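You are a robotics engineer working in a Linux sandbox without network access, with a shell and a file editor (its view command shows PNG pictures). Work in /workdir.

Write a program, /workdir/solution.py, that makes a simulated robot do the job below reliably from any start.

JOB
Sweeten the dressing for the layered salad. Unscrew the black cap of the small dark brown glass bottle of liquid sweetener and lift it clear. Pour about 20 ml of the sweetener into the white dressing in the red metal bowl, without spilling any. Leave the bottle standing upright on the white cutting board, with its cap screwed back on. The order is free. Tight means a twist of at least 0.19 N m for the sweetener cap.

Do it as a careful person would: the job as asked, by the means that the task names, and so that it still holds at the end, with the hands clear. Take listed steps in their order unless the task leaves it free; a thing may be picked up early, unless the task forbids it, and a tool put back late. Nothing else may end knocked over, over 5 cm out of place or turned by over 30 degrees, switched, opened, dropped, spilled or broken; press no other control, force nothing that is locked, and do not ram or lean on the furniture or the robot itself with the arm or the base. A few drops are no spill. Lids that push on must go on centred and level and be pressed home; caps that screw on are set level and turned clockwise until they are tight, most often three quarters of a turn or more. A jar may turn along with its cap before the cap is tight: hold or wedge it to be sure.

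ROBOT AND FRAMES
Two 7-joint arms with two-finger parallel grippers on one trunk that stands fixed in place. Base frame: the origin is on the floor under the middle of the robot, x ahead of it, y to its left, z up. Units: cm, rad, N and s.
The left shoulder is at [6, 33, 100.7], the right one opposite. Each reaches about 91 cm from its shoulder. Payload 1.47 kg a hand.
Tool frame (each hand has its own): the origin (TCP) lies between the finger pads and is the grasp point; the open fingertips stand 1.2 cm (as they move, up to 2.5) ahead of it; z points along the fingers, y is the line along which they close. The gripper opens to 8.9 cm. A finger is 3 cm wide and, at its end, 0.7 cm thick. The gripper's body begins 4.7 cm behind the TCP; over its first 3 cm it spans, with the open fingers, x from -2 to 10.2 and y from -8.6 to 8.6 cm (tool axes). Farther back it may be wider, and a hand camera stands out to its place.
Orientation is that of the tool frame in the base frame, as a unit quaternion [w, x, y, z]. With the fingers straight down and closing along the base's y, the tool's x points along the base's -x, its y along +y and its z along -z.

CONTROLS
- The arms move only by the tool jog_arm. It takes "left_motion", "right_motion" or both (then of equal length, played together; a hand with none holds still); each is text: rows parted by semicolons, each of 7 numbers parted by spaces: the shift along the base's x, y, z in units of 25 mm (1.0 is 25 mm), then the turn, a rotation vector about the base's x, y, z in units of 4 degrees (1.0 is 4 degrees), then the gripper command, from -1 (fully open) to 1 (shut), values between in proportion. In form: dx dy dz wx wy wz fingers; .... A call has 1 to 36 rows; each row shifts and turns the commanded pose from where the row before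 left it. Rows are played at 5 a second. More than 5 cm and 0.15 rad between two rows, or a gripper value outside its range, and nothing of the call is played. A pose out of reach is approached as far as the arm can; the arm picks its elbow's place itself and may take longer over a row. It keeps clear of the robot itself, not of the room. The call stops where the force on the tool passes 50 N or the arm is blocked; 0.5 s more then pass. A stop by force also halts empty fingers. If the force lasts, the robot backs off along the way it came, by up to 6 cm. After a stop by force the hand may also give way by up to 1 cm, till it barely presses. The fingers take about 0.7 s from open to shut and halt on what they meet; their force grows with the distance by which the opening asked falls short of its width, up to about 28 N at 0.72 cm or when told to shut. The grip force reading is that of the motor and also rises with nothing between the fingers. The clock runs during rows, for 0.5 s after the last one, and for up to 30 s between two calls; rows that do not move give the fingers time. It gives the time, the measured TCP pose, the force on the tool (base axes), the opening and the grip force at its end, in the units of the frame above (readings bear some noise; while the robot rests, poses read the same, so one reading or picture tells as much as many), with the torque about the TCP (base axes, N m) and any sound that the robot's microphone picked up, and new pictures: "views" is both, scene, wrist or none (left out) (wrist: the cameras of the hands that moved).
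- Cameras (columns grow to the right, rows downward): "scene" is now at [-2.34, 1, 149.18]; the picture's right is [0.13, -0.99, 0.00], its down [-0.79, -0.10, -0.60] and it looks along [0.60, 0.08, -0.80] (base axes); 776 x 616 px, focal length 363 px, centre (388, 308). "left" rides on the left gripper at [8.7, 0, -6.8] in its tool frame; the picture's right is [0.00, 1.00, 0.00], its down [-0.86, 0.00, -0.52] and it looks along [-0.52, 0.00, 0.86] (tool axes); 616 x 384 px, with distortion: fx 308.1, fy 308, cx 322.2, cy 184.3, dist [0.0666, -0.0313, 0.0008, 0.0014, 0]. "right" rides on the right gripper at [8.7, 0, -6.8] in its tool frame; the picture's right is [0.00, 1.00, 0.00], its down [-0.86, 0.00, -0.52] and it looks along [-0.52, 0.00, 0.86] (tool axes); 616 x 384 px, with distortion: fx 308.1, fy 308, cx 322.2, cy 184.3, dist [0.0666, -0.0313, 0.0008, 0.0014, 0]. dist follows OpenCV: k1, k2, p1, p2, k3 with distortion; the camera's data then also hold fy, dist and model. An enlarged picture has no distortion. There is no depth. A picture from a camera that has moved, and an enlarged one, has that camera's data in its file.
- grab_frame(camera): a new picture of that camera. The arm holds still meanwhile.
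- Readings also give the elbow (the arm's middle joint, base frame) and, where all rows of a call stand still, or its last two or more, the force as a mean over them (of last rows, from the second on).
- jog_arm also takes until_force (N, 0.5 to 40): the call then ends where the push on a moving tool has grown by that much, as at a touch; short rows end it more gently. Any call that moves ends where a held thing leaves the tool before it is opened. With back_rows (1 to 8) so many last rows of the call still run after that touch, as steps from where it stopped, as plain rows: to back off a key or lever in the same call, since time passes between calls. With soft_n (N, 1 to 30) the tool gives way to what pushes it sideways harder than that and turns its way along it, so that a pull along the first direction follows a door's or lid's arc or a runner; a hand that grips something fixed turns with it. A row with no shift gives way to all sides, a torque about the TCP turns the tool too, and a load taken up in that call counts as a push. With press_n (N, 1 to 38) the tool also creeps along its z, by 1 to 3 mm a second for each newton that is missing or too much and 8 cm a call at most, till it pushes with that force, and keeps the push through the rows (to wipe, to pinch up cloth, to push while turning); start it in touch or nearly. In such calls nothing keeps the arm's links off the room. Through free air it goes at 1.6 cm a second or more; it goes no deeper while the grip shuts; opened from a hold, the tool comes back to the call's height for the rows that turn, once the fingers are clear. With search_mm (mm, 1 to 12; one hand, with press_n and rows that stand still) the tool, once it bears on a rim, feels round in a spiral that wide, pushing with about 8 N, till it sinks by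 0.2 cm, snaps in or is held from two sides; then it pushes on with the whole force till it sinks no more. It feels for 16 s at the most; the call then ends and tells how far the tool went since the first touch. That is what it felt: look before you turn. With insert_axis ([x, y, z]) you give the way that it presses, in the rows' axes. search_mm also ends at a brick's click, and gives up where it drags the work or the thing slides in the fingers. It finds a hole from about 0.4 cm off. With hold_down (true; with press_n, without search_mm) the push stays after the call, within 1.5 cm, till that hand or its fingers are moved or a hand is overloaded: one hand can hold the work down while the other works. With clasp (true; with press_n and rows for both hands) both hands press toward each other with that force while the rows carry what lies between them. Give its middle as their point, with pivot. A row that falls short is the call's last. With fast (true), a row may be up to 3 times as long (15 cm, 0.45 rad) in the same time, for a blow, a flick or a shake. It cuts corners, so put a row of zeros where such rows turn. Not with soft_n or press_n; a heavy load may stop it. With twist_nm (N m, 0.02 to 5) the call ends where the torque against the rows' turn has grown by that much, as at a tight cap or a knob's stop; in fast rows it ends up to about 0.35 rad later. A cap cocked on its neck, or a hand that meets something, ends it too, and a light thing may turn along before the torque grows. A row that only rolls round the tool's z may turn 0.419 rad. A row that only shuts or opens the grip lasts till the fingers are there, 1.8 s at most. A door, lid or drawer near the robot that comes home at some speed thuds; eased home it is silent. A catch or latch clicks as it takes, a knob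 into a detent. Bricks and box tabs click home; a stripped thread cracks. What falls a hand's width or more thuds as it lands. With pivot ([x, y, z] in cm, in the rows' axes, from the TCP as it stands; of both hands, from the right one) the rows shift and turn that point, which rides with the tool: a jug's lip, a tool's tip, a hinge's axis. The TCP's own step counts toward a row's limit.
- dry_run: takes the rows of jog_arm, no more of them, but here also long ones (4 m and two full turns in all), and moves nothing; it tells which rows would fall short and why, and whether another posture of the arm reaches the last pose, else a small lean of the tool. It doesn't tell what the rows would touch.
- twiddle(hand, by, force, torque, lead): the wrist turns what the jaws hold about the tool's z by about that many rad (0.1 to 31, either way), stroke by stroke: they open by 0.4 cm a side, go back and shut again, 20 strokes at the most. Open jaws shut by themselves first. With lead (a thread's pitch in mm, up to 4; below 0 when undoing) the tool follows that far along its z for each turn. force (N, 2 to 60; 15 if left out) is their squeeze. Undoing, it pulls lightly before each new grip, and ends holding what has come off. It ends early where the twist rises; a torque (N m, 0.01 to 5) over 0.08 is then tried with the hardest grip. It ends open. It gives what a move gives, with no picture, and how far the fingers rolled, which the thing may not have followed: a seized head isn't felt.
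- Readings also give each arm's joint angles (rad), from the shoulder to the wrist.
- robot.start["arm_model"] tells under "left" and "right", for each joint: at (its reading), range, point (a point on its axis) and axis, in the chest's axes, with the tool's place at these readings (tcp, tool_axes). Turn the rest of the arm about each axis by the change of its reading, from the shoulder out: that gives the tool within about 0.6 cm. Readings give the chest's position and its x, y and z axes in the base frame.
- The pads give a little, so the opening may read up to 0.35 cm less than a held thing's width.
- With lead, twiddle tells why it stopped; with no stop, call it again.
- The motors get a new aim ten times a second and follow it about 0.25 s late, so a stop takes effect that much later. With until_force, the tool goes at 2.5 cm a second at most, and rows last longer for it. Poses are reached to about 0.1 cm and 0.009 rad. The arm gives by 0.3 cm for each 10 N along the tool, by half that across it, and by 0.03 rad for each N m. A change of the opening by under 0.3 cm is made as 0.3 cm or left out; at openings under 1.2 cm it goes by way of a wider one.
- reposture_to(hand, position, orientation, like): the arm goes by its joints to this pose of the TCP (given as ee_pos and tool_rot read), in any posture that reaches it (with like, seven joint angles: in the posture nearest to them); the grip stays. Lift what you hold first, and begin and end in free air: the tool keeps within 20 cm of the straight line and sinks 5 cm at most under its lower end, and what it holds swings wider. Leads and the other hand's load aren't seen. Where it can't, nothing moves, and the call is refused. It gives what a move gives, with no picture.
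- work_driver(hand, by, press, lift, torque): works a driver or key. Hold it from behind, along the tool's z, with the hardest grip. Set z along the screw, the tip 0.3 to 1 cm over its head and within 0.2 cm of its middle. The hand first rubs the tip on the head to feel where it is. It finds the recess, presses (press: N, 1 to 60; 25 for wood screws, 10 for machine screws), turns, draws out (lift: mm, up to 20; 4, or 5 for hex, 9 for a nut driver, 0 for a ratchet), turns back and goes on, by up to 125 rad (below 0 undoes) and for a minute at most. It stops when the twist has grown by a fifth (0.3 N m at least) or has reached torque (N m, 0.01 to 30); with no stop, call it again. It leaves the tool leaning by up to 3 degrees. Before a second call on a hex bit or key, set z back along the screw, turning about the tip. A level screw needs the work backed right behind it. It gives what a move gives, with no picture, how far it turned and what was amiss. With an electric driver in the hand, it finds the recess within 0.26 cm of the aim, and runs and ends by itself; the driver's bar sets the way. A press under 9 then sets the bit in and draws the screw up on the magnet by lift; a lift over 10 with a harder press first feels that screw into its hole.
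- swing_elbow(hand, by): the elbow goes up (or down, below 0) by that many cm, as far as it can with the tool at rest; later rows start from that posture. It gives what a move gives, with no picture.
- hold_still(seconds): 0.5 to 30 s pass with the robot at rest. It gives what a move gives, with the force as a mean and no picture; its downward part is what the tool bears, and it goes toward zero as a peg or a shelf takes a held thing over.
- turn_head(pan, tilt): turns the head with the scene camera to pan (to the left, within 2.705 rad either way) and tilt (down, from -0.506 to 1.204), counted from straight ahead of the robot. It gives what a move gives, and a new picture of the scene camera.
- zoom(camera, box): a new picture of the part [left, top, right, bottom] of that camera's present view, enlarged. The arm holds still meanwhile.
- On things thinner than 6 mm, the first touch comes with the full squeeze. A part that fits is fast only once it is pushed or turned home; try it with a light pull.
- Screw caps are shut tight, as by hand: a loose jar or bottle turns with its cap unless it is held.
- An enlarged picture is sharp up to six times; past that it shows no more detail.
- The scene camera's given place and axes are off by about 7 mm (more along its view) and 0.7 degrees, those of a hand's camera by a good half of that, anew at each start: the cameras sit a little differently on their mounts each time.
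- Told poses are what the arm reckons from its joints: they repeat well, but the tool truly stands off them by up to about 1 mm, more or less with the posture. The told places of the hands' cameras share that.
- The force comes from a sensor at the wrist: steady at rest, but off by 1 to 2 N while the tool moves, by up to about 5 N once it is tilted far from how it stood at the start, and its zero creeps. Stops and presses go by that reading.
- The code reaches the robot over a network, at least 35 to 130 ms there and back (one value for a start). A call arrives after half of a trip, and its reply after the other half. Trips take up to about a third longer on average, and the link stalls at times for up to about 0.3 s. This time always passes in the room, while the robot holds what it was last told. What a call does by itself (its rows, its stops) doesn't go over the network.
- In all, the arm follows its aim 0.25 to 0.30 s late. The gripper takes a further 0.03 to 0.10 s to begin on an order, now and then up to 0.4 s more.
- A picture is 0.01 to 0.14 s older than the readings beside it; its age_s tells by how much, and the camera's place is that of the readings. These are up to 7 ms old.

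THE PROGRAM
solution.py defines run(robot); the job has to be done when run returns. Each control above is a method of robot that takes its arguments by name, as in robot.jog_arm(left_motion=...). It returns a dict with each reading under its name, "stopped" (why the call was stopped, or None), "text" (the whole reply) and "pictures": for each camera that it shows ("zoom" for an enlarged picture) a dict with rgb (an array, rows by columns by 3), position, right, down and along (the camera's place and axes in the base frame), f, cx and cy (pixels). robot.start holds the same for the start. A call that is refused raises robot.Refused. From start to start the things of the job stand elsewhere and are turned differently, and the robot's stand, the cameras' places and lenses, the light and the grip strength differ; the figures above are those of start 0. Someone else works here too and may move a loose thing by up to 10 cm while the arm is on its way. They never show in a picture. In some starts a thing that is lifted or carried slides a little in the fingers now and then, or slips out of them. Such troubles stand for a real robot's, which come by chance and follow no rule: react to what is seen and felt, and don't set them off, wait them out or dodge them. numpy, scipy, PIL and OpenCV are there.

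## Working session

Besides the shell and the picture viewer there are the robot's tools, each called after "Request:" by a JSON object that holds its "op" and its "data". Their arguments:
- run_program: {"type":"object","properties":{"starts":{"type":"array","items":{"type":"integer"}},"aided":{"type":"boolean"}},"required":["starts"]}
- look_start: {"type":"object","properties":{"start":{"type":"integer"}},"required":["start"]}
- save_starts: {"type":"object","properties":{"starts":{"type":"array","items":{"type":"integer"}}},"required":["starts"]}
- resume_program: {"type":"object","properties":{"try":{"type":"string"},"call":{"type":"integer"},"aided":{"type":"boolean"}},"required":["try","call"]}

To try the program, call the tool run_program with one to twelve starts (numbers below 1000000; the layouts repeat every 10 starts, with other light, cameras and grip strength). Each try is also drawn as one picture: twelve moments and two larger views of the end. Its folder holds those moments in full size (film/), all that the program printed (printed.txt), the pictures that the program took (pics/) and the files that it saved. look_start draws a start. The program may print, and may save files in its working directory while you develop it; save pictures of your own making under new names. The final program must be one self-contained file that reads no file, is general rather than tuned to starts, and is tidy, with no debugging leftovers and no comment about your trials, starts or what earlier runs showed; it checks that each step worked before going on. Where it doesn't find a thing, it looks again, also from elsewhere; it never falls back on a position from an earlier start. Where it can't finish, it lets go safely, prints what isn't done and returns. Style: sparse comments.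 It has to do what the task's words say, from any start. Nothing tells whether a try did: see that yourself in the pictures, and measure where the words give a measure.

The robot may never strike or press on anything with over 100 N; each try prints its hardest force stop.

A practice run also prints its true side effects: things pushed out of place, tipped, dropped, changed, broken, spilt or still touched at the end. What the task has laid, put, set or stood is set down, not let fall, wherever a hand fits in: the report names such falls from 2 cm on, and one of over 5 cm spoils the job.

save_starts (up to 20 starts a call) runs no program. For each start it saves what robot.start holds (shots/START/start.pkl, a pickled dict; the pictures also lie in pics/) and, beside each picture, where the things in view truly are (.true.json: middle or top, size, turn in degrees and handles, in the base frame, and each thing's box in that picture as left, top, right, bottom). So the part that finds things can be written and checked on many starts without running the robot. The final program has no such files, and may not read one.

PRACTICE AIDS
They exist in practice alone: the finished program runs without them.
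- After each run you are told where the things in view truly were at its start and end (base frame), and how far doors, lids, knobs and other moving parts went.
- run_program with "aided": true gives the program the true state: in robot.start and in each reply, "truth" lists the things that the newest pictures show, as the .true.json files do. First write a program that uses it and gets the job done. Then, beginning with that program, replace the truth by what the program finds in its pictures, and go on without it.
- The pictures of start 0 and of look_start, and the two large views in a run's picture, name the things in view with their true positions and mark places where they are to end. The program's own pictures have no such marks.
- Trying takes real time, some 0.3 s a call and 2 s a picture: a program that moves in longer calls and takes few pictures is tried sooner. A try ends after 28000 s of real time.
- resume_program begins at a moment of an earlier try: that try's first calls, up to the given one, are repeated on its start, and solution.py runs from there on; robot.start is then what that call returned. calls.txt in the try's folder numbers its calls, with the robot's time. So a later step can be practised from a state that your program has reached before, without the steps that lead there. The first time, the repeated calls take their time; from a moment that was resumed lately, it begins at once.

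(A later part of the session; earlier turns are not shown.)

Request:
{"op": "run_program", "data": {"starts": [0,1,2,3,4,5,6,7,8,9], "aided": true}}

```text
start 0: the program ran to its end; ended at 60 s after 18 calls; force stops 0; side effects: none; picture: runs/004_start0/film.png
truly, at the start (base frame, cm): sweetener bottle middle [53.0, -2.0, 96.5], turned 0.0 degrees; steel bowl middle [64.7, -19.8, 95.8], turned 10.0 degrees; cutting board middle [46.1, 23.4, 91.9], turned 12.0 degrees; sweetener cap middle [53.0, -2.0, 99.1], turned 0.0 degrees
truly, at the end (base frame, cm): sweetener bottle middle [44.0, 21.8, 97.5], turned 0.0 degrees; steel bowl middle [64.7, -19.8, 95.8], turned 10.0 degrees; cutting board middle [46.1, 23.4, 91.9], turned 12.0 degrees; sweetener cap middle [44.0, 21.8, 100.1], turned 0.0 degrees; lettuce scrap middle [43.5, 37.0, 92.5], turned 25.0 degrees; lettuce scrap middle [50.2, 37.0, 92.5], turned 110.0 degrees; lettuce scrap middle [50.0, 46.5, 91.5], turned 20.0 degrees; jar lid middle [69.5, 6.0, 92.2], turned 0.0 degrees; onion bowl middle [56.9, 52.7, 94.7], turned 0.0 degrees; celery bowl middle [69.7, 44.7, 94.7], turned 0.0 degrees; lettuce scrap middle [44.9, 54.6, 91.5], turned 50.0 degrees; spoon middle [68.5, -2.5, 92.3], turned 4.0 degrees; cutlery drawer middle [53.0, 42.5, 75.4], slid to 0.0 (shut 0.0, open 38.0); mayonnaise jar middle [84.9, 18.2, 99.8], turned -41.0 degrees; pea bowl middle [64.5, -39.0, 94.4], turned 0.0 degrees
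truly, parts that move: measure drawer slides from 0 (shut) to 380 (open) mm: 0 at the start, 0 to 0 on the way, 0 at the end; cutlery drawer slides from 0 (shut) to 380 (open) mm: 0 at the start, 0 to 0 on the way, 0 at the end
9] w8.87 f0 F[0.0, 0.1, -0.2] | bottle [53.0, -2.0, 96.5] y0.0 t0 | cap [53.0, -2.0, 99.1] y0.0 t0
above t=5 | l [52.95, -2.0, 108.91] w4.99 f0 F[0.0, 0.1, -0.1] | r [36.05, -24.97, 124.08] w8.87 f0 F[0.1, 0.1, 0.0] | bottle [53.0, -2.0, 96.5] y0.0 t0 | cap [53.0, -2.0, 99.1] y0.0 t0
down t=9 | l [53.04, -2.07, 102.42] w4.99 f0 F[-0.2, 0.0, 0.4] | r [36.04, -24.97, 124.09] w8.87 f0 F[0.2, 0.1, -0.3] | bottle [53.0, -2.0, 96.5] y0.0 t0 | cap [53.0, -2.0, 99.1] y0.0 t0
grip t=11 | l [53.04, -2.06, 102.41] w2.73 f28 F[0.3, 0.3, 0.5] | r [36.04, -24.97, 124.09] w8.87 f0 F[0.1, 0.0, -0.3] | bottle [53.0, -2.0, 96.5] y0.0 t0 | cap [53.0, -2.0, 99.1] y0.0 t0
lift t=11 | l [52.95, -1.99, 103.24] w2.73 f28 F[0.3, -0.2, -1.7] | bottle [52.9, -2.0, 97.3] y0.0 t0 | cap [52.9, -2.0, 99.9] y0.0 t0
lift t=12 | l [53.0, -1.96, 105.08] w2.73 f28 F[0.4, 0.1, -2.0] | bottle [53.0, -1.9, 99.1] y0.0 t0 | cap [53.0, -2.0, 101.8] y0.0 t0
lift t=14 | l [53.01, -1.95, 107.98] w2.73 f28 F[0.3, 0.1, -1.6] | bottle [53.0, -2.0, 102.1] y0.0 t0 | cap [53.0, -2.0, 104.7] y0.0 t0
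lift t=15 | l [53.03, -2.03, 112.03] w2.73 f28 F[0.2, -0.3, -1.4] | bottle [53.0, -2.0, 106.1] y0.0 t0 | cap [53.0, -2.0, 108.7] y0.0 t0
lift t=16 | l [53.03, -2.07, 114.92] w2.73 f28 F[0.3, -0.1, -1.9] | bottle [53.0, -2.1, 109.0] y0.0 t0 | cap [53.0, -2.1, 111.6] y0.0 t0
work t=19 | l [41.92, 8.02, 115.1] w2.73 f28 F[0.2, 0.3, -1.4] | bottle [41.9, 8.0, 109.1] y0.0 t0 | cap [41.9, 8.0, 111.8] y0.0 t0
hold t=30 | l [41.95, 8.01, 115.09] w2.73 f27 F[0.4, 0.0, -1.6] | bottle [41.9, 8.0, 109.1] y0.0 t0 | cap [41.9, 8.0, 111.8] y0.0 t0
hold t=40 | l [41.94, 8.01, 115.09] w2.73 f28 F[0.5, -0.1, -1.4] | bottle [41.9, 8.0, 109.1] y0.0 t0 | cap [41.9, 8.0, 111.8] y0.0 t0
hold t=51 | l [41.94, 8.01, 115.09] w2.73 f28 F[0.3, 0.0, -1.7] | bottle [41.9, 8.0, 109.1] y0.0 t0 | cap [41.9, 8.0, 111.8] y0.0 t0
board t=53 | l [44.01, 22.1, 111.93] w2.73 f28 F[0.1, -0.1, -1.4] | bottle [44.0, 22.1, 106.0] y0.0 t0 | cap [44.0, 22.1, 108.6] y0.0 t0
STOP jog_arm stopped in row 19 (left hand): the force on the tool changed by as much as was asked; the commanded pose now lies on the row's line, as far along as the tool got
SHORT left [ 44.  22. 102.] [ 44.02  21.8  103.38] 
set t=57 | l [44.02, 21.8, 103.38] w2.73 f28 F[0.2, 0.2, 0.2] | bottle [44.0, 21.8, 97.5] y0.0 t0 | cap [44.0, 21.8, 100.1] y0.0 t0
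end t=60 | l [44.01, 21.9, 111.97] w4.99 f0 F[0.4, -0.3, -0.2] | bottle [44.0, 21.8, 97.5] y0.0 t0 | cap [44.0, 21.8, 100.1] y0.0 t0

start 1: the program ran to its end; ended at 61 s after 18 calls; force stops 0; side effects: none; picture: runs/004_start1/film.png
truly, at the start (base frame, cm): sweetener bottle middle [53.0, 3.0, 96.5], turned 0.0 degrees; steel bowl middle [66.2, -13.0, 95.8], turned 7.0 degrees; cutting board middle [46.1, 28.4, 91.9], turned 12.0 degrees; sweetener cap middle [53.0, 3.0, 99.1], turned 0.0 degrees; pea bowl middle [64.5, -34.0, 94.4], turned 0.0 degrees
truly, at the end (base frame, cm): sweetener bottle middle [44.0, 21.9, 97.5], turned 0.0 degrees; steel bowl middle [66.2, -13.0, 95.8], turned 7.0 degrees; cutting board middle [46.1, 28.4, 91.9], turned 12.0 degrees; sweetener cap middle [44.0, 21.9, 100.1], turned 0.0 degrees; lettuce scrap middle [43.5, 42.0, 92.5], turned 25.0 degrees; lettuce scrap middle [50.2, 42.0, 92.5], turned 110.0 degrees; lettuce scrap middle [57.0, 37.0, 91.5], turned 100.0 degrees; jar lid middle [69.5, 11.0, 92.2], turned 0.0 degrees; lettuce scrap middle [50.0, 51.5, 91.5], turned 20.0 degrees; spoon middle [68.5, 2.5, 92.3], turned 4.0 degrees; celery bowl middle [69.7, 49.7, 94.7], turned 0.0 degrees; onion bowl middle [56.9, 57.7, 94.7], turned 0.0 degrees; pea bowl middle [64.5, -34.0, 94.4], turned 0.0 degrees; lettuce scrap middle [44.9, 59.6, 91.5], turned 50.0 degrees; mayonnaise jar middle [84.9, 23.2, 99.8], turned -41.0 degrees; measure drawer middle [53.0, -2.5, 75.4], slid to 0.0 (shut 0.0, open 38.0)
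truly, parts that move: measure drawer slides from 0 (shut) to 380 (open) mm: 0 at the start, 0 to 0 on the way, 0 at the end; cutlery drawer slides from 0 (shut) to 380 (open) mm: 0 at the start, 0 to 0 on the way, 0 at the end
35.98, -25.01, 124.04] w8.88 f0 F[0.1, 0.1, 0.1] | bottle [53.0, 3.0, 96.5] y0.0 t0 | cap [53.0, 3.0, 99.1] y0.0 t0
above t=4 | l [52.97, 2.96, 108.92] w5.01 f0 F[-0.2, -0.5, 0.5] | r [35.98, -25.0, 124.04] w8.88 f0 F[0.2, 0.0, 0.2] | bottle [53.0, 3.0, 96.5] y0.0 t0 | cap [53.0, 3.0, 99.1] y0.0 t0
down t=8 | l [52.99, 3.03, 102.46] w5.01 f0 F[0.2, -0.1, 0.3] | r [35.98, -25.01, 124.03] w8.88 f0 F[0.2, 0.0, 0.2] | bottle [53.0, 3.0, 96.5] y0.0 t0 | cap [53.0, 3.0, 99.1] y0.0 t0
grip t=10 | l [53.0, 3.03, 102.43] w2.72 f28 F[0.2, -0.4, 0.0] | r [35.98, -25.01, 124.03] w8.88 f0 F[0.1, 0.0, 0.0] | bottle [53.0, 3.0, 96.5] y0.0 t0 | cap [53.0, 3.0, 99.1] y0.0 t0
lift t=11 | l [53.01, 3.0, 103.41] w2.72 f27 F[0.1, -0.2, -1.6] | bottle [53.0, 3.0, 97.5] y0.0 t0 | cap [53.0, 3.0, 100.1] y0.0 t0
lift t=12 | l [53.07, 3.0, 105.0] w2.72 f28 F[0.1, -0.3, -1.9] | bottle [53.0, 3.0, 99.0] y0.0 t0 | cap [53.0, 3.0, 101.7] y0.0 t0
lift t=14 | l [52.96, 2.97, 107.95] w2.72 f28 F[0.1, -0.5, -1.7] | bottle [52.9, 2.9, 102.0] y0.0 t0 | cap [52.9, 2.9, 104.6] y0.0 t0
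lift t=16 | l [52.95, 3.05, 112.02] w2.72 f28 F[-0.3, 0.1, -2.1] | bottle [52.9, 3.0, 106.1] y0.0 t0 | cap [52.9, 3.0, 108.7] y0.0 t0
lift t=17 | l [53.04, 2.95, 115.0] w2.72 f28 F[0.0, -0.2, -2.0] | bottle [53.0, 2.9, 109.0] y0.0 t0 | cap [53.0, 2.9, 111.7] y0.0 t0
work t=19 | l [41.98, 8.03, 115.06] w2.72 f28 F[-0.2, -0.1, -2.1] | bottle [42.0, 8.0, 109.1] y0.0 t0 | cap [42.0, 8.0, 111.7] y0.0 t0
hold t=30 | l [41.99, 8.02, 115.02] w2.72 f28 F[0.1, -0.4, -2.0] | bottle [42.0, 8.0, 109.0] y0.0 t0 | cap [42.0, 8.0, 111.7] y0.0 t0
hold t=40 | l [41.99, 8.02, 115.02] w2.72 f27 F[-0.1, -0.5, -1.9] | bottle [42.0, 8.0, 109.0] y0.0 t0 | cap [42.0, 8.0, 111.7] y0.0 t0
hold t=51 | l [41.99, 8.02, 115.02] w2.72 f28 F[0.1, -0.7, -2.0] | bottle [42.0, 8.0, 109.0] y0.0 t0 | cap [42.0, 8.0, 111.7] y0.0 t0
board t=53 | l [44.03, 22.0, 111.94] w2.72 f28 F[0.0, -0.7, -1.7] | bottle [44.0, 22.0, 106.0] y0.0 t0 | cap [44.0, 22.0, 108.6] y0.0 t0
STOP jog_arm stopped in row 19 (left hand): the force on the tool changed by as much as was asked; the commanded pose now lies on the row's line, as far along as the tool got
SHORT left [ 44.  22. 102.] [ 44.03  21.96 103.43] 
set t=58 | l [44.03, 21.96, 103.43] w2.72 f28 F[0.2, -0.9, -0.1] | bottle [44.0, 21.9, 97.5] y0.0 t0 | cap [44.0, 21.9, 100.1] y0.0 t0
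end t=60 | l [43.93, 22.05, 112.0] w5.01 f0 F[0.7, -0.5, 0.1] | bottle [44.0, 21.9, 97.5] y0.0 t0 | cap [44.0, 21.9, 100.1] y0.0 t0

start 2: the program ran to its end; ended at 60 s after 18 calls; force stops 0; side effects: none; picture: runs/004_start2/film.png
truly, at the start (base frame, cm): sweetener bottle middle [53.0, -2.0, 96.5], turned 0.0 degrees; steel bowl middle [50.8, -17.3, 95.8], turned 180.0 degrees; cutting board middle [46.1, 23.4, 91.9], turned 12.0 degrees; sweetener cap middle [53.0, -2.0, 99.1], turned 0.0 degrees
truly, at the end (base frame, cm): sweetener bottle middle [44.1, 22.0, 97.5], turned 0.0 degrees; steel bowl middle [50.8, -17.3, 95.8], turned 180.0 degrees; cutting board middle [46.1, 23.4, 91.9], turned 12.0 degrees; sweetener cap middle [44.1, 22.0, 100.1], turned 0.0 degrees; lettuce scrap middle [43.5, 37.0, 92.5], turned 25.0 degrees; lettuce scrap middle [50.0, 46.5, 91.5], turned 20.0 degrees; jar lid middle [69.5, 6.0, 92.2], turned 0.0 degrees; onion bowl middle [56.9, 52.7, 94.7], turned 0.0 degrees; lettuce scrap middle [44.9, 54.6, 91.5], turned 50.0 degrees; celery bowl middle [69.7, 44.7, 94.7], turned 0.0 degrees; spoon middle [68.5, -2.5, 92.3], turned 4.0 degrees; cutlery drawer middle [53.0, 42.5, 75.4], slid to 0.0 (shut 0.0, open 38.0); mayonnaise jar middle [84.9, 18.2, 99.8], turned -41.0 degrees; pea bowl middle [64.5, -39.0, 94.4], turned 0.0 degrees
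truly, parts that move: measure drawer slides from 0 (shut) to 380 (open) mm: 0 at the start, 0 to 0 on the way, 0 at the end; cutlery drawer slides from 0 (shut) to 380 (open) mm: 0 at the start, 0 to 0 on the way, 0 at the end
 F[0.0, 0.0, 0.0] | bottle [53.0, -2.0, 96.5] y0.0 t0 | cap [53.0, -2.0, 99.1] y0.0 t0
above t=4 | l [52.9, -2.02, 109.09] w4.99 f0 F[-0.1, -0.1, -0.2] | r [35.97, -24.99, 124.0] w8.87 f0 F[0.1, 0.0, 0.1] | bottle [53.0, -2.0, 96.5] y0.0 t0 | cap [53.0, -2.0, 99.1] y0.0 t0
down t=8 | l [52.93, -2.06, 102.4] w4.99 f0 F[0.0, -0.1, -0.2] | r [35.96, -24.99, 124.01] w8.87 f0 F[0.0, 0.0, 0.1] | bottle [53.0, -2.0, 96.5] y0.0 t0 | cap [53.0, -2.0, 99.1] y0.0 t0
grip t=10 | l [52.93, -2.04, 102.41] w2.73 f28 F[-0.2, -0.1, -0.3] | r [35.96, -24.99, 124.01] w8.87 f0 F[0.0, -0.2, 0.1] | bottle [53.0, -2.0, 96.5] y0.0 t0 | cap [53.0, -2.0, 99.1] y0.0 t0
lift t=11 | l [53.04, -1.94, 103.34] w2.73 f28 F[0.0, 0.2, -1.6] | bottle [53.1, -1.9, 97.4] y0.0 t0 | cap [53.1, -1.9, 100.1] y0.0 t0
lift t=12 | l [53.01, -2.06, 105.02] w2.73 f27 F[-0.1, -0.3, -1.8] | bottle [53.1, -2.0, 99.1] y0.0 t1 | cap [53.1, -2.0, 101.7] y0.0 t1
lift t=14 | l [52.95, -1.99, 107.9] w2.73 f27 F[0.0, 0.1, -1.8] | bottle [53.0, -2.0, 102.0] y0.0 t1 | cap [53.0, -2.0, 104.6] y0.0 t1
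lift t=15 | l [53.07, -1.99, 111.99] w2.73 f28 F[0.0, 0.1, -1.9] | bottle [53.1, -2.0, 106.1] y0.0 t1 | cap [53.1, -2.0, 108.7] y0.0 t1
lift t=17 | l [53.0, -2.02, 115.07] w2.73 f28 F[0.1, -0.2, -2.0] | bottle [53.1, -2.0, 109.2] y0.0 t1 | cap [53.1, -2.0, 111.8] y0.0 t1
work t=19 | l [41.89, 8.0, 114.92] w2.73 f28 F[-0.1, 0.1, -2.1] | bottle [41.9, 8.0, 109.0] y0.0 t1 | cap [41.9, 8.0, 111.6] y0.0 t1
hold t=29 | l [41.92, 7.97, 114.97] w2.73 f28 F[-0.4, -0.1, -1.5] | bottle [42.0, 8.0, 109.0] y0.0 t0 | cap [42.0, 8.0, 111.7] y0.0 t0
hold t=40 | l [41.92, 7.97, 114.96] w2.73 f28 F[-0.4, -0.1, -1.7] | bottle [42.0, 8.0, 109.0] y0.0 t0 | cap [42.0, 8.0, 111.7] y0.0 t0
hold t=51 | l [41.92, 7.97, 114.96] w2.73 f28 F[-0.4, -0.2, -1.7] | bottle [42.0, 8.0, 109.0] y0.0 t0 | cap [42.0, 8.0, 111.7] y0.0 t0
board t=53 | l [43.94, 22.0, 111.99] w2.73 f27 F[-0.2, -0.3, -1.4] | bottle [44.0, 22.0, 106.1] y0.0 t0 | cap [44.0, 22.0, 108.7] y0.0 t0
STOP jog_arm stopped in row 19 (left hand): the force on the tool changed by as much as was asked; the commanded pose now lies on the row's line, as far along as the tool got
SHORT left [ 44.  22. 102.] [ 44.09  22.   103.38] 
set t=57 | l [44.09, 22.0, 103.38] w2.73 f27 F[-0.3, 0.3, 0.2] | bottle [44.1, 22.0, 97.5] y0.0 t0 | cap [44.2, 22.0, 100.1] y0.0 t0
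end t=60 | l [44.03, 22.02, 112.02] w4.99 f0 F[0.0, -0.3, -0.2] | bottle [44.1, 22.0, 97.5] y0.0 t0 | cap [44.1, 22.0, 100.1] y0.0 t0

start 3: the program ran to its end; ended at 61 s after 18 calls; force stops 0; side effects: none; picture: runs/004_start3/film.png
truly, at the start (base frame, cm): sweetener bottle middle [48.0, 3.0, 96.5], turned 0.0 degrees; steel bowl middle [54.1, -12.2, 95.8], turned 91.0 degrees; cutting board middle [41.1, 28.4, 91.9], turned 12.0 degrees; sweetener cap middle [48.0, 3.0, 99.1], turned 0.0 degrees; lettuce scrap middle [38.5, 42.0, 92.5], turned 25.0 degrees
truly, at the end (base frame, cm): sweetener bottle middle [44.0, 21.9, 97.5], turned 0.0 degrees; steel bowl middle [54.1, -12.2, 95.8], turned 91.0 degrees; cutting board middle [41.1, 28.4, 91.9], turned 12.0 degrees; sweetener cap middle [44.0, 21.9, 100.1], turned 0.0 degrees; lettuce scrap middle [38.5, 42.0, 92.5], turned 25.0 degrees; jar lid middle [64.5, 11.0, 92.2], turned 0.0 degrees; spoon middle [63.5, 2.5, 92.3], turned 4.0 degrees; lettuce scrap middle [45.0, 51.5, 91.5], turned 20.0 degrees; mayonnaise jar middle [79.9, 23.2, 99.8], turned -41.0 degrees; celery bowl middle [64.7, 49.7, 94.7], turned 0.0 degrees; pea bowl middle [59.5, -34.0, 94.4], turned 0.0 degrees; onion bowl middle [51.9, 57.7, 94.7], turned 0.0 degrees; lettuce scrap middle [39.9, 59.6, 91.5], turned 50.0 degrees; salt spout middle [76.2, 51.6, 105.8], turned to 0.0 degrees (shut 0.0, open 55.0); measure drawer middle [48.0, -2.5, 75.4], slid to 0.0 (shut 0.0, open 38.0); cutlery drawer middle [48.0, 47.5, 75.4], slid to 0.0 (shut 0.0, open 38.0)
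truly, parts that move: measure drawer slides from 0 (shut) to 380 (open) mm: 0 at the start, 0 to 0 on the way, 0 at the end; cutlery drawer slides from 0 (shut) to 380 (open) mm: 0 at the start, 0 to 0 on the way, 0 at the end; salt spout turns from 0 (shut) to 55 (open) degrees: 0 at the start, 0 to 0 on the way, 0 at the end
, 0.1, 0.1] | r [35.99, -25.0, 124.01] w8.89 f0 F[0.0, 0.0, 0.1] | bottle [48.0, 3.0, 96.5] y0.0 t0 | cap [48.0, 3.0, 99.1] y0.0 t0
above t=6 | l [48.11, 3.05, 108.87] w4.99 f0 F[-0.1, 0.3, 0.2] | r [35.99, -25.0, 124.01] w8.89 f0 F[0.1, 0.0, 0.2] | bottle [48.0, 3.0, 96.5] y0.0 t0 | cap [48.0, 3.0, 99.1] y0.0 t0
down t=10 | l [48.0, 3.04, 102.37] w4.99 f0 F[0.0, 0.2, 0.1] | r [35.99, -25.0, 124.0] w8.89 f0 F[0.0, 0.0, 0.1] | bottle [48.0, 3.0, 96.5] y0.0 t0 | cap [48.0, 3.0, 99.1] y0.0 t0
grip t=12 | l [48.0, 3.04, 102.38] w2.73 f28 F[-0.1, 0.1, 0.2] | r [35.99, -25.0, 124.0] w8.89 f0 F[-0.1, 0.0, 0.0] | bottle [48.0, 3.0, 96.5] y0.0 t0 | cap [48.0, 3.1, 99.1] y0.0 t0
lift t=13 | l [48.02, 3.01, 103.41] w2.73 f28 F[0.1, 0.2, -1.9] | bottle [48.0, 3.0, 97.5] y0.0 t0 | cap [48.0, 3.0, 100.1] y0.0 t0
lift t=14 | l [47.93, 2.97, 105.0] w2.73 f28 F[0.0, 0.0, -1.6] | bottle [47.9, 3.0, 99.1] y0.0 t0 | cap [47.9, 3.0, 101.7] y0.0 t0
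lift t=15 | l [48.09, 2.99, 108.03] w2.73 f28 F[0.0, 0.1, -1.7] | bottle [48.1, 3.0, 102.1] y0.0 t0 | cap [48.1, 3.0, 104.7] y0.0 t0
lift t=17 | l [47.96, 3.03, 111.94] w2.73 f28 F[0.0, 0.2, -1.9] | bottle [48.0, 3.0, 106.0] y0.0 t0 | cap [48.0, 3.0, 108.7] y0.0 t0
lift t=18 | l [47.98, 2.91, 114.99] w2.73 f28 F[0.2, 0.2, -1.4] | bottle [48.0, 2.9, 109.1] y0.0 t0 | cap [48.0, 2.9, 111.7] y0.0 t0
work t=20 | l [42.04, 8.06, 115.03] w2.73 f28 F[0.0, 0.2, -1.4] | bottle [42.0, 8.1, 109.1] y0.0 t0 | cap [42.0, 8.1, 111.7] y0.0 t0
hold t=30 | l [42.06, 8.04, 115.01] w2.73 f28 F[0.1, 0.0, -1.7] | bottle [42.1, 8.0, 109.1] y0.0 t0 | cap [42.1, 8.1, 111.7] y0.0 t0
hold t=41 | l [42.06, 8.04, 115.01] w2.73 f27 F[0.1, 0.1, -1.7] | bottle [42.1, 8.0, 109.1] y0.0 t0 | cap [42.1, 8.1, 111.7] y0.0 t0
hold t=52 | l [42.06, 8.04, 115.01] w2.73 f28 F[0.0, 0.1, -1.9] | bottle [42.1, 8.0, 109.1] y0.0 t0 | cap [42.1, 8.1, 111.7] y0.0 t0
board t=54 | l [43.97, 22.0, 111.9] w2.73 f28 F[0.1, 0.0, -1.6] | bottle [43.9, 22.0, 106.0] y0.0 t0 | cap [43.9, 22.0, 108.6] y0.0 t0
STOP jog_arm stopped in row 19 (left hand): the force on the tool changed by as much as was asked; the commanded pose now lies on the row's line, as far along as the tool got
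SHORT left [ 44.  22. 102.] [ 43.95  21.95 103.39] 
set t=58 | l [43.95, 21.95, 103.39] w2.73 f28 F[0.4, 0.2, -0.5] | bottle [44.0, 21.9, 97.5] y0.0 t0 | cap [44.0, 21.9, 100.1] y0.0 t0
end t=61 | l [43.98, 22.02, 112.0] w4.99 f0 F[0.1, 0.3, -0.2] | bottle [44.0, 21.9, 97.5] y0.0 t0 | cap [44.0, 21.9, 100.1] y0.0 t0

start 4: the program ran to its end; ended at 63 s after 18 calls; force stops 0; side effects: none; picture: runs/004_start4/film.png
truly, at the start (base frame, cm): sweetener bottle middle [58.0, 3.0, 96.5], turned 0.0 degrees; steel bowl middle [68.2, -11.9, 95.8], turned 90.0 degrees; cutting board middle [51.1, 28.4, 91.9], turned 12.0 degrees; sweetener cap middle [58.0, 3.0, 99.1], turned 0.0 degrees
truly, at the end (base frame, cm): sweetener bottle middle [44.1, 24.3, 97.5], turned 0.0 degrees; steel bowl middle [68.2, -11.9, 95.8], turned 90.0 degrees; cutting board middle [51.1, 28.4, 91.9], turned 12.0 degrees; sweetener cap middle [44.1, 24.3, 100.1], turned 0.0 degrees; lettuce scrap middle [48.5, 42.0, 92.5], turned 25.0 degrees; lettuce scrap middle [55.0, 51.5, 91.5], turned 20.0 degrees; jar lid middle [74.5, 11.0, 92.2], turned 0.0 degrees; spoon middle [73.5, 2.5, 92.3], turned 4.0 degrees; lettuce scrap middle [49.9, 59.6, 91.5], turned 50.0 degrees; onion bowl middle [61.9, 57.7, 94.7], turned 0.0 degrees; celery bowl middle [74.7, 49.7, 94.7], turned 0.0 degrees
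truly, parts that move: measure drawer slides from 0 (shut) to 380 (open) mm: 0 at the start, 0 to 0 on the way, 0 at the end; cutlery drawer slides from 0 (shut) to 380 (open) mm: 0 at the start, 0 to 0 on the way, 0 at the end
4.98, 123.91] w8.89 f0 F[-0.2, -0.2, 0.0] | bottle [58.0, 3.0, 96.5] y0.0 t0 | cap [58.0, 3.0, 99.1] y0.0 t0
above t=5 | l [57.9, 2.97, 109.18] w4.99 f0 F[0.3, -0.4, 0.5] | r [35.98, -24.98, 123.93] w8.89 f0 F[0.0, -0.1, -0.2] | bottle [58.0, 3.0, 96.5] y0.0 t0 | cap [58.0, 3.0, 99.1] y0.0 t0
down t=9 | l [58.04, 2.97, 102.44] w4.99 f0 F[0.2, -0.1, 0.3] | r [36.0, -24.99, 123.93] w8.89 f0 F[0.0, -0.1, -0.3] | bottle [58.0, 3.0, 96.5] y0.0 t0 | cap [58.0, 3.0, 99.1] y0.0 t0
grip t=10 | l [58.04, 3.01, 102.43] w2.73 f28 F[0.4, 0.0, -0.1] | r [36.0, -24.98, 123.92] w8.89 f0 F[-0.1, -0.6, -0.2] | bottle [58.0, 3.0, 96.5] y0.0 t0 | cap [58.0, 3.0, 99.1] y0.0 t0
lift t=11 | l [57.99, 3.07, 103.31] w2.73 f28 F[-0.4, 0.3, -2.2] | bottle [57.9, 3.0, 97.3] y0.0 t0 | cap [57.9, 3.0, 100.0] y0.0 t0
lift t=12 | l [58.03, 2.9, 105.09] w2.73 f28 F[0.1, -0.2, -1.8] | bottle [58.0, 2.9, 99.1] y0.0 t0 | cap [58.0, 2.9, 101.7] y0.0 t0
lift t=14 | l [57.95, 2.98, 107.97] w2.73 f28 F[0.1, 0.0, -2.1] | bottle [57.9, 2.9, 102.0] y0.0 t0 | cap [57.9, 2.9, 104.6] y0.0 t0
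lift t=16 | l [58.03, 3.03, 112.14] w2.73 f28 F[0.0, 0.0, -1.6] | bottle [58.0, 3.0, 106.2] y0.0 t0 | cap [58.0, 3.0, 108.8] y0.0 t0
lift t=18 | l [57.78, 3.0, 114.85] w2.73 f28 F[0.6, -0.4, -2.2] | bottle [57.8, 3.0, 108.9] y0.0 t1 | cap [57.8, 3.0, 111.5] y0.0 t1
work t=21 | l [42.24, 8.07, 115.14] w2.73 f28 F[-0.1, -0.3, -1.4] | bottle [42.2, 8.0, 109.2] y0.0 t0 | cap [42.2, 8.0, 111.8] y0.0 t0
hold t=32 | l [42.26, 8.05, 115.13] w2.73 f28 F[0.2, -0.1, -1.5] | bottle [42.2, 8.0, 109.2] y0.0 t0 | cap [42.2, 8.0, 111.8] y0.0 t0
hold t=42 | l [42.26, 8.05, 115.13] w2.73 f28 F[0.1, -0.3, -1.5] | bottle [42.2, 8.0, 109.2] y0.0 t0 | cap [42.2, 8.0, 111.8] y0.0 t0
hold t=53 | l [42.26, 8.05, 115.13] w2.73 f28 F[-0.1, -0.3, -1.6] | bottle [42.2, 8.0, 109.2] y0.0 t0 | cap [42.2, 8.0, 111.8] y0.0 t0
board t=55 | l [44.01, 21.99, 111.98] w2.73 f28 F[0.4, -0.4, -1.6] | bottle [44.0, 22.0, 106.0] y0.0 t0 | cap [44.0, 21.9, 108.6] y0.0 t0
STOP jog_arm stopped in row 19 (left hand): the force on the tool changed by as much as was asked; the commanded pose now lies on the row's line, as far along as the tool got
SHORT left [ 44.  22. 102.] [ 43.98  21.91 103.44] 
set t=60 | l [43.98, 21.91, 103.44] w2.73 f28 F[0.4, 0.1, -0.2] | bottle [44.0, 21.9, 97.5] y0.0 t0 | cap [44.0, 21.9, 100.1] y0.0 t0
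end t=63 | l [44.04, 22.08, 112.04] w4.99 f0 F[0.1, -0.3, -0.3] | bottle [44.1, 24.3, 97.5] y0.0 t0 | cap [44.1, 24.3, 100.1] y0.0 t0

start 5: the program ran to its end; ended at 59 s after 18 calls; force stops 0; side effects: none; picture: runs/004_start5/film.png
truly, at the start (base frame, cm): sweetener bottle middle [58.0, -2.0, 96.5], turned 0.0 degrees; steel bowl middle [68.7, -19.5, 95.8], turned -167.0 degrees; cutting board middle [51.1, 23.4, 91.9], turned 12.0 degrees; sweetener cap middle [58.0, -2.0, 99.1], turned 0.0 degrees
truly, at the end (base frame, cm): sweetener bottle middle [44.0, 22.0, 97.5], turned 0.0 degrees; steel bowl middle [68.7, -19.5, 95.8], turned -167.0 degrees; cutting board middle [51.1, 23.4, 91.9], turned 12.0 degrees; sweetener cap middle [44.0, 22.0, 100.1], turned 0.0 degrees; lettuce scrap middle [48.5, 37.0, 92.5], turned 25.0 degrees; lettuce scrap middle [55.2, 37.0, 92.5], turned 110.0 degrees; lettuce scrap middle [62.7, 30.3, 91.5], turned 30.0 degrees; lettuce scrap middle [62.0, 32.0, 91.5], turned 100.0 degrees; lettuce scrap middle [55.0, 46.5, 91.5], turned 20.0 degrees; lettuce scrap middle [49.9, 54.6, 91.5], turned 50.0 degrees; jar lid middle [74.5, 6.0, 92.2], turned 0.0 degrees; onion bowl middle [61.9, 52.7, 94.7], turned 0.0 degrees; celery bowl middle [74.7, 44.7, 94.7], turned 0.0 degrees; cutlery drawer middle [58.0, 42.5, 75.4], slid to 0.0 (shut 0.0, open 38.0)
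truly, parts that move: measure drawer slides from 0 (shut) to 380 (open) mm: 0 at the start, 0 to 0 on the way, 0 at the end; cutlery drawer slides from 0 (shut) to 380 (open) mm: 0 at the start, 0 to 0 on the way, 0 at the end
.97, -2.0, 109.12] w5.00 f0 F[-0.5, 0.0, 0.8] | r [35.19, -22.59, 124.87] w8.89 f0 F[-0.2, -0.1, 0.2] | bottle [58.0, -2.0, 96.5] y0.0 t0 | cap [58.0, -2.0, 99.1] y0.0 t0
down t=8 | l [58.0, -1.99, 102.3] w5.00 f0 F[-0.5, 0.0, 0.2] | r [35.21, -22.6, 124.86] w8.89 f0 F[0.2, -0.1, -0.2] | bottle [58.0, -2.0, 96.5] y0.0 t0 | cap [58.0, -2.0, 99.1] y0.0 t0
grip t=10 | l [58.0, -1.99, 102.32] w2.74 f28 F[-0.5, -0.3, 0.2] | r [35.21, -22.6, 124.86] w8.89 f0 F[-0.2, -0.1, 0.3] | bottle [58.0, -1.9, 96.5] y0.0 t1 | cap [58.0, -1.9, 99.1] y0.0 t1
lift t=11 | l [58.01, -2.02, 103.33] w2.74 f27 F[0.1, 0.3, -1.3] | bottle [58.0, -2.0, 97.5] y0.0 t1 | cap [58.0, -1.9, 100.1] y0.0 t1
lift t=12 | l [58.04, -2.05, 105.04] w2.74 f28 F[-0.4, -0.3, -1.8] | bottle [58.0, -2.0, 99.2] y0.0 t1 | cap [58.0, -2.0, 101.8] y0.0 t1
lift t=13 | l [58.01, -1.98, 108.03] w2.74 f28 F[-0.3, -0.1, -1.7] | bottle [58.0, -1.9, 102.2] y0.0 t1 | cap [58.0, -1.9, 104.8] y0.0 t1
SHORT left [ 58.  -2. 112.] [ 57.92  -1.96 110.24] 
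lift t=14 | l [57.92, -1.96, 110.24] w2.74 f28 F[-0.3, 0.1, -1.3] | bottle [57.9, -1.9, 104.4] y0.0 t1 | cap [57.9, -1.9, 107.0] y0.0 t1
SHORT left [ 58.  -2. 115.] [ 57.89  -1.86 110.36] 
lift t=15 | l [57.89, -1.86, 110.36] w2.74 f28 F[0.2, 0.0, -1.7] | bottle [57.9, -1.8, 104.5] y0.0 t1 | cap [57.9, -1.8, 107.1] y0.0 t1
work t=18 | l [41.9, 8.0, 114.97] w2.74 f28 F[-0.1, -0.2, -1.0] | bottle [41.9, 8.0, 109.2] y0.0 t1 | cap [41.9, 8.1, 111.8] y0.0 t1
hold t=28 | l [41.92, 8.0, 114.98] w2.74 f27 F[-0.1, -0.3, -1.2] | bottle [41.9, 8.0, 109.2] y0.0 t1 | cap [41.9, 8.0, 111.8] y0.0 t1
hold t=39 | l [41.92, 7.99, 114.98] w2.74 f27 F[0.1, -0.3, -1.2] | bottle [41.9, 8.0, 109.2] y0.0 t1 | cap [41.9, 8.0, 111.8] y0.0 t1
hold t=50 | l [41.92, 7.99, 114.98] w2.74 f28 F[0.0, -0.3, -1.4] | bottle [41.9, 8.0, 109.2] y0.0 t1 | cap [41.9, 8.0, 111.8] y0.0 t1
board t=52 | l [44.01, 22.03, 112.09] w2.74 f28 F[-0.2, -0.2, -1.7] | bottle [43.9, 22.1, 106.3] y0.0 t1 | cap [43.9, 22.1, 108.9] y0.0 t1
STOP jog_arm stopped in row 20 (left hand): the force on the tool changed by as much as was asked; the commanded pose now lies on the row's line, as far along as the tool got
SHORT left [ 44.  22. 102.] [ 44.05  22.01 103.28] 
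set t=56 | l [44.05, 22.01, 103.28] w2.74 f28 F[0.0, -0.5, 0.1] | bottle [44.0, 22.0, 97.5] y0.0 t0 | cap [44.0, 22.1, 100.1] y0.0 t1
end t=59 | l [43.95, 22.01, 111.99] w5.00 f0 F[0.0, -0.1, 0.2] | bottle [44.0, 22.0, 97.5] y0.0 t0 | cap [44.0, 22.0, 100.1] y0.0 t0

start 6: the program ran to its end; ended at 60 s after 18 calls; force stops 0; side effects: none; picture: runs/004_start6/film.png
truly, at the start (base frame, cm): sweetener bottle middle [53.0, -2.0, 96.5], turned 0.0 degrees; steel bowl middle [61.0, -17.4, 95.8], turned -2.0 degrees; cutting board middle [46.1, 23.4, 91.9], turned 12.0 degrees; sweetener cap middle [53.0, -2.0, 99.1], turned 0.0 degrees; lettuce scrap middle [43.5, 37.0, 92.5], turned 25.0 degrees; lettuce scrap middle [50.2, 37.0, 92.5], turned 110.0 degrees; lettuce scrap middle [57.7, 30.3, 91.5], turned 30.0 degrees; lettuce scrap middle [57.0, 32.0, 91.5], turned 100.0 degrees; lettuce scrap middle [50.0, 46.5, 91.5], turned 20.0 degrees
truly, at the end (base frame, cm): sweetener bottle middle [44.0, 22.0, 97.5], turned 0.0 degrees; steel bowl middle [61.0, -17.4, 95.8], turned -2.0 degrees; cutting board middle [46.1, 23.4, 91.9], turned 12.0 degrees; sweetener cap middle [44.0, 22.0, 100.1], turned 0.0 degrees; lettuce scrap middle [43.5, 37.0, 92.5], turned 25.0 degrees; lettuce scrap middle [50.2, 37.0, 92.5], turned 110.0 degrees; lettuce scrap middle [50.0, 46.5, 91.5], turned 20.0 degrees; jar lid middle [69.5, 6.0, 92.2], turned 0.0 degrees; onion bowl middle [56.9, 52.7, 94.7], turned 0.0 degrees; celery bowl middle [69.7, 44.7, 94.7], turned 0.0 degrees; lettuce scrap middle [44.9, 54.6, 91.5], turned 50.0 degrees; spoon middle [68.5, -2.5, 92.3], turned 4.0 degrees; cutlery drawer middle [53.0, 42.5, 75.4], slid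 to 0.0 (shut 0.0, open 38.0); mayonnaise jar middle [84.9, 18.2, 99.8], turned -41.0 degrees; pea bowl middle [64.5, -39.0, 94.4], turned 0.0 degrees
truly, parts that move: measure drawer slides from 0 (shut) to 380 (open) mm: 0 at the start, 0 to 0 on the way, 0 at the end; cutlery drawer slides from 0 (shut) to 380 (open) mm: 0 at the start, 0 to 0 on the way, 0 at the end
8 f0 F[0.1, -0.3, -0.1] | bottle [53.0, -2.0, 96.5] y0.0 t0 | cap [53.0, -2.0, 99.1] y0.0 t0
above t=4 | l [52.96, -1.99, 109.18] w4.99 f0 F[-0.2, 0.0, 0.4] | r [36.0, -24.97, 123.98] w8.88 f0 F[0.0, 0.0, -0.1] | bottle [53.0, -2.0, 96.5] y0.0 t0 | cap [53.0, -2.0, 99.1] y0.0 t0
down t=8 | l [52.97, -1.98, 102.37] w4.99 f0 F[0.0, 0.3, 0.5] | r [36.02, -24.99, 123.98] w8.88 f0 F[0.0, -0.1, -0.2] | bottle [53.0, -2.0, 96.5] y0.0 t0 | cap [53.0, -2.0, 99.1] y0.0 t0
grip t=10 | l [53.07, -1.93, 102.41] w2.71 f28 F[-0.2, 0.7, 0.6] | r [36.02, -24.98, 123.98] w8.88 f0 F[0.1, 0.0, -0.2] | bottle [53.0, -2.0, 96.5] y0.0 t0 | cap [53.0, -2.0, 99.1] y0.0 t0
lift t=11 | l [52.94, -1.96, 103.31] w2.71 f28 F[0.4, -0.1, -1.9] | bottle [52.9, -2.1, 97.3] y0.0 t0 | cap [52.9, -2.1, 100.0] y0.0 t0
lift t=12 | l [53.08, -1.98, 105.02] w2.71 f28 F[-0.1, 0.1, -1.7] | bottle [53.0, -2.1, 99.1] y0.0 t0 | cap [53.0, -2.1, 101.7] y0.0 t0
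lift t=13 | l [52.95, -2.06, 108.01] w2.71 f28 F[0.6, 0.0, -2.0] | bottle [52.9, -2.1, 102.1] y0.0 t0 | cap [52.9, -2.2, 104.7] y0.0 t0
lift t=14 | l [52.97, -2.08, 112.03] w2.71 f28 F[0.3, -0.3, -2.0] | bottle [52.9, -2.1, 106.1] y0.0 t0 | cap [52.9, -2.2, 108.7] y0.0 t0
lift t=16 | l [52.99, -2.02, 115.0] w2.71 f28 F[0.1, -0.3, -1.3] | bottle [52.9, -2.1, 109.1] y0.0 t0 | cap [52.9, -2.1, 111.7] y0.0 t0
work t=18 | l [42.06, 8.08, 115.05] w2.71 f28 F[-0.3, 0.1, -1.7] | bottle [42.0, 8.0, 109.1] y0.0 t0 | cap [42.0, 8.0, 111.8] y0.0 t0
hold t=29 | l [42.06, 8.07, 115.04] w2.71 f28 F[0.1, 0.1, -1.8] | bottle [42.0, 8.0, 109.1] y0.0 t0 | cap [42.0, 8.0, 111.7] y0.0 t0
hold t=39 | l [42.06, 8.07, 115.04] w2.71 f28 F[0.1, 0.1, -1.5] | bottle [42.0, 8.0, 109.1] y0.0 t0 | cap [42.0, 8.0, 111.7] y0.0 t0
hold t=50 | l [42.06, 8.07, 115.04] w2.71 f28 F[0.4, 0.3, -1.5] | bottle [42.0, 8.0, 109.1] y0.0 t0 | cap [42.0, 8.0, 111.7] y0.0 t0
board t=52 | l [43.96, 21.94, 111.96] w2.71 f28 F[0.2, -0.2, -1.7] | bottle [43.9, 21.9, 106.1] y0.0 t0 | cap [43.9, 21.9, 108.7] y0.0 t0
STOP jog_arm stopped in row 19 (left hand): the force on the tool changed by as much as was asked; the commanded pose now lies on the row's line, as far along as the tool got
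SHORT left [ 44.  22. 102.] [ 44.    22.06 103.36] 
set t=57 | l [44.0, 22.06, 103.36] w2.71 f28 F[0.4, 0.0, -1.3] | bottle [43.9, 22.0, 97.5] y0.0 t0 | cap [43.9, 22.0, 100.1] y0.0 t0
end t=60 | l [43.99, 21.86, 112.03] w4.99 f0 F[0.6, 0.1, 0.2] | bottle [44.0, 22.0, 97.5] y0.0 t0 | cap [44.0, 22.0, 100.1] y0.0 t0

start 7: the program ran to its end; ended at 60 s after 18 calls; force stops 0; side effects: none; picture: runs/004_start7/film.png
truly, at the start (base frame, cm): sweetener bottle middle [48.0, -2.0, 96.5], turned 0.0 degrees; steel bowl middle [50.7, -17.3, 95.8], turned 89.0 degrees; cutting board middle [41.1, 23.4, 91.9], turned 12.0 degrees; sweetener cap middle [48.0, -2.0, 99.1], turned 0.0 degrees
truly, at the end (base frame, cm): sweetener bottle middle [44.0, 21.9, 97.5], turned 0.0 degrees; steel bowl middle [50.7, -17.3, 95.8], turned 89.0 degrees; cutting board middle [41.1, 23.4, 91.9], turned 12.0 degrees; sweetener cap middle [44.0, 21.9, 100.1], turned 0.0 degrees; lettuce scrap middle [38.5, 37.0, 92.5], turned 25.0 degrees; lettuce scrap middle [45.0, 46.5, 91.5], turned 20.0 degrees; jar lid middle [64.5, 6.0, 92.2], turned 0.0 degrees; celery bowl middle [64.7, 44.7, 94.7], turned 0.0 degrees; onion bowl middle [51.9, 52.7, 94.7], turned 0.0 degrees; mayonnaise jar middle [79.9, 18.2, 99.8], turned -41.0 degrees; lettuce scrap middle [39.9, 54.6, 91.5], turned 50.0 degrees; spoon middle [63.5, -2.5, 92.3], turned 4.0 degrees; pea bowl middle [59.5, -39.0, 94.4], turned 0.0 degrees; salt spout middle [76.2, 46.6, 105.8], turned to 0.0 degrees (shut 0.0, open 55.0); cutlery drawer middle [48.0, 42.5, 75.4], slid to 0.0 (shut 0.0, open 38.0); pepper grinder middle [81.4, 40.2, 96.1], turned -48.0 degrees
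truly, parts that move: measure drawer slides from 0 (shut) to 380 (open) mm: 0 at the start, 0 to 0 on the way, 0 at the end; cutlery drawer slides from 0 (shut) to 380 (open) mm: 0 at the start, 0 to 0 on the way, 0 at the end; salt spout turns from 0 (shut) to 55 (open) degrees: 0 at the start, 0 to 0 on the way, 0 at the end
0, -0.4, 0.3] | bottle [48.0, -2.0, 96.5] y0.0 t0 | cap [48.0, -2.0, 99.1] y0.0 t0
above t=4 | l [47.91, -1.99, 108.94] w5.00 f0 F[-0.2, 0.0, 0.0] | r [35.98, -25.02, 123.96] w8.88 f0 F[-0.1, -0.2, 0.2] | bottle [48.0, -2.0, 96.5] y0.0 t0 | cap [48.0, -2.0, 99.1] y0.0 t0
down t=8 | l [48.03, -1.94, 102.48] w5.00 f0 F[0.0, 0.3, -0.4] | r [35.99, -25.02, 123.95] w8.88 f0 F[0.0, -0.3, 0.3] | bottle [48.0, -2.0, 96.5] y0.0 t0 | cap [48.0, -2.0, 99.1] y0.0 t0
grip t=10 | l [48.03, -1.95, 102.49] w2.73 f28 F[0.0, -0.2, -0.2] | r [35.99, -25.03, 123.95] w8.88 f0 F[0.1, -0.3, 0.1] | bottle [48.0, -2.0, 96.5] y0.0 t0 | cap [48.0, -2.0, 99.1] y0.0 t0
lift t=11 | l [47.99, -2.01, 103.32] w2.73 f28 F[-0.6, 0.1, -1.9] | bottle [48.0, -2.0, 97.3] y0.0 t0 | cap [48.0, -2.0, 99.9] y0.0 t0
lift t=12 | l [47.99, -1.96, 104.97] w2.73 f28 F[-0.3, 0.2, -2.1] | bottle [48.0, -2.0, 99.0] y0.0 t0 | cap [48.0, -2.0, 101.6] y0.0 t0
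lift t=13 | l [48.08, -2.03, 108.05] w2.73 f28 F[-0.3, 0.2, -2.1] | bottle [48.0, -2.0, 102.0] y0.0 t0 | cap [48.0, -2.0, 104.7] y0.0 t0
lift t=15 | l [47.99, -1.97, 112.04] w2.73 f28 F[-0.2, 0.2, -2.0] | bottle [47.9, -2.0, 106.0] y0.0 t0 | cap [47.9, -2.0, 108.7] y0.0 t0
lift t=16 | l [47.99, -2.02, 114.98] w2.73 f28 F[-0.1, -0.3, -2.0] | bottle [48.0, -2.0, 109.0] y0.0 t0 | cap [48.0, -2.0, 111.6] y0.0 t0
work t=18 | l [41.93, 8.08, 114.92] w2.73 f28 F[0.1, 0.0, -2.1] | bottle [41.9, 8.0, 108.9] y0.0 t0 | cap [41.9, 8.1, 111.6] y0.0 t0
hold t=29 | l [41.95, 8.03, 114.94] w2.73 f28 F[-0.1, 0.2, -2.2] | bottle [41.9, 8.0, 108.9] y0.0 t0 | cap [41.9, 8.0, 111.6] y0.0 t0
hold t=39 | l [41.95, 8.03, 114.94] w2.73 f28 F[-0.2, 0.1, -2.0] | bottle [41.9, 8.0, 108.9] y0.0 t0 | cap [41.9, 8.0, 111.6] y0.0 t0
hold t=50 | l [41.96, 8.02, 114.94] w2.73 f28 F[0.1, 0.5, -1.8] | bottle [41.9, 8.0, 108.9] y0.0 t0 | cap [41.9, 8.0, 111.6] y0.0 t0
board t=52 | l [43.98, 22.05, 112.06] w2.73 f28 F[-0.5, -0.5, -1.4] | bottle [43.9, 22.0, 106.1] y0.0 t0 | cap [43.9, 22.1, 108.7] y0.0 t0
STOP jog_arm stopped in row 20 (left hand): the force on the tool changed by as much as was asked; the commanded pose now lies on the row's line, as far along as the tool got
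SHORT left [ 44.  22. 102.] [ 44.05  21.96 103.48] 
set t=57 | l [44.05, 21.96, 103.48] w2.73 f28 F[-0.5, 0.4, -0.2] | bottle [44.0, 22.0, 97.5] y0.0 t0 | cap [44.0, 22.0, 100.1] y0.0 t0
end t=60 | l [43.96, 22.02, 111.96] w5.00 f0 F[0.2, 0.0, -0.6] | bottle [44.0, 21.9, 97.5] y0.0 t0 | cap [44.0, 21.9, 100.1] y0.0 t0

start 8: the program ran to its end; ended at 61 s after 18 calls; force stops 0; side effects: none; picture: runs/004_start8/film.png
truly, at the start (base frame, cm): sweetener bottle middle [53.0, 3.0, 96.5], turned 0.0 degrees; steel bowl middle [45.6, -19.1, 95.8], turned -92.0 degrees; cutting board middle [46.1, 28.4, 91.9], turned 12.0 degrees; sweetener cap middle [53.0, 3.0, 99.1], turned 0.0 degrees
truly, at the end (base frame, cm): sweetener bottle middle [44.0, 22.0, 97.5], turned 0.0 degrees; steel bowl middle [45.6, -19.1, 95.8], turned -92.0 degrees; cutting board middle [46.1, 28.4, 91.9], turned 12.0 degrees; sweetener cap middle [44.0, 22.0, 100.1], turned 0.0 degrees; lettuce scrap middle [43.5, 42.0, 92.5], turned 25.0 degrees; jar lid middle [69.5, 11.0, 92.2], turned 0.0 degrees; lettuce scrap middle [50.0, 51.5, 91.5], turned 20.0 degrees; spoon middle [68.5, 2.5, 92.3], turned 4.0 degrees; celery bowl middle [69.7, 49.7, 94.7], turned 0.0 degrees; onion bowl middle [56.9, 57.7, 94.7], turned 0.0 degrees; pea bowl middle [64.5, -34.0, 94.4], turned 0.0 degrees; lettuce scrap middle [44.9, 59.6, 91.5], turned 50.0 degrees; mayonnaise jar middle [84.9, 23.2, 99.8], turned -41.0 degrees
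truly, parts that move: measure drawer slides from 0 (shut) to 380 (open) mm: 0 at the start, 0 to 0 on the way, 0 at the end; cutlery drawer slides from 0 (shut) to 380 (open) mm: 0 at the start, 0 to 0 on the way, 0 at the end
] | r [35.94, -24.97, 124.0] w8.88 f0 F[-0.2, 0.1, 0.3] | bottle [53.0, 3.0, 96.5] y0.0 t0 | cap [53.0, 3.0, 99.1] y0.0 t0
above t=4 | l [53.01, 3.03, 109.0] w5.00 f0 F[0.0, -0.2, 0.0] | r [35.94, -24.99, 124.0] w8.88 f0 F[-0.4, 0.3, 0.1] | bottle [53.0, 3.0, 96.5] y0.0 t0 | cap [53.0, 3.0, 99.1] y0.0 t0
down t=8 | l [52.98, 3.03, 102.4] w5.00 f0 F[-0.3, -0.2, 0.0] | r [35.95, -24.99, 124.0] w8.88 f0 F[-0.3, 0.2, 0.1] | bottle [53.0, 3.0, 96.5] y0.0 t0 | cap [53.0, 3.0, 99.1] y0.0 t0
grip t=10 | l [52.98, 3.02, 102.44] w2.72 f27 F[0.0, -0.1, 0.2] | r [35.95, -24.99, 124.0] w8.88 f0 F[-0.1, 0.2, 0.1] | bottle [53.0, 3.1, 96.5] y0.0 t1 | cap [53.0, 3.1, 99.1] y0.0 t1
lift t=11 | l [53.02, 3.05, 103.37] w2.72 f28 F[0.1, 0.1, -1.7] | bottle [53.0, 3.1, 97.4] y0.0 t1 | cap [53.0, 3.1, 100.0] y0.0 t1
lift t=12 | l [53.02, 2.95, 104.98] w2.72 f28 F[-0.1, 0.1, -1.4] | bottle [53.0, 3.0, 99.0] y0.0 t1 | cap [53.0, 3.0, 101.6] y0.0 t1
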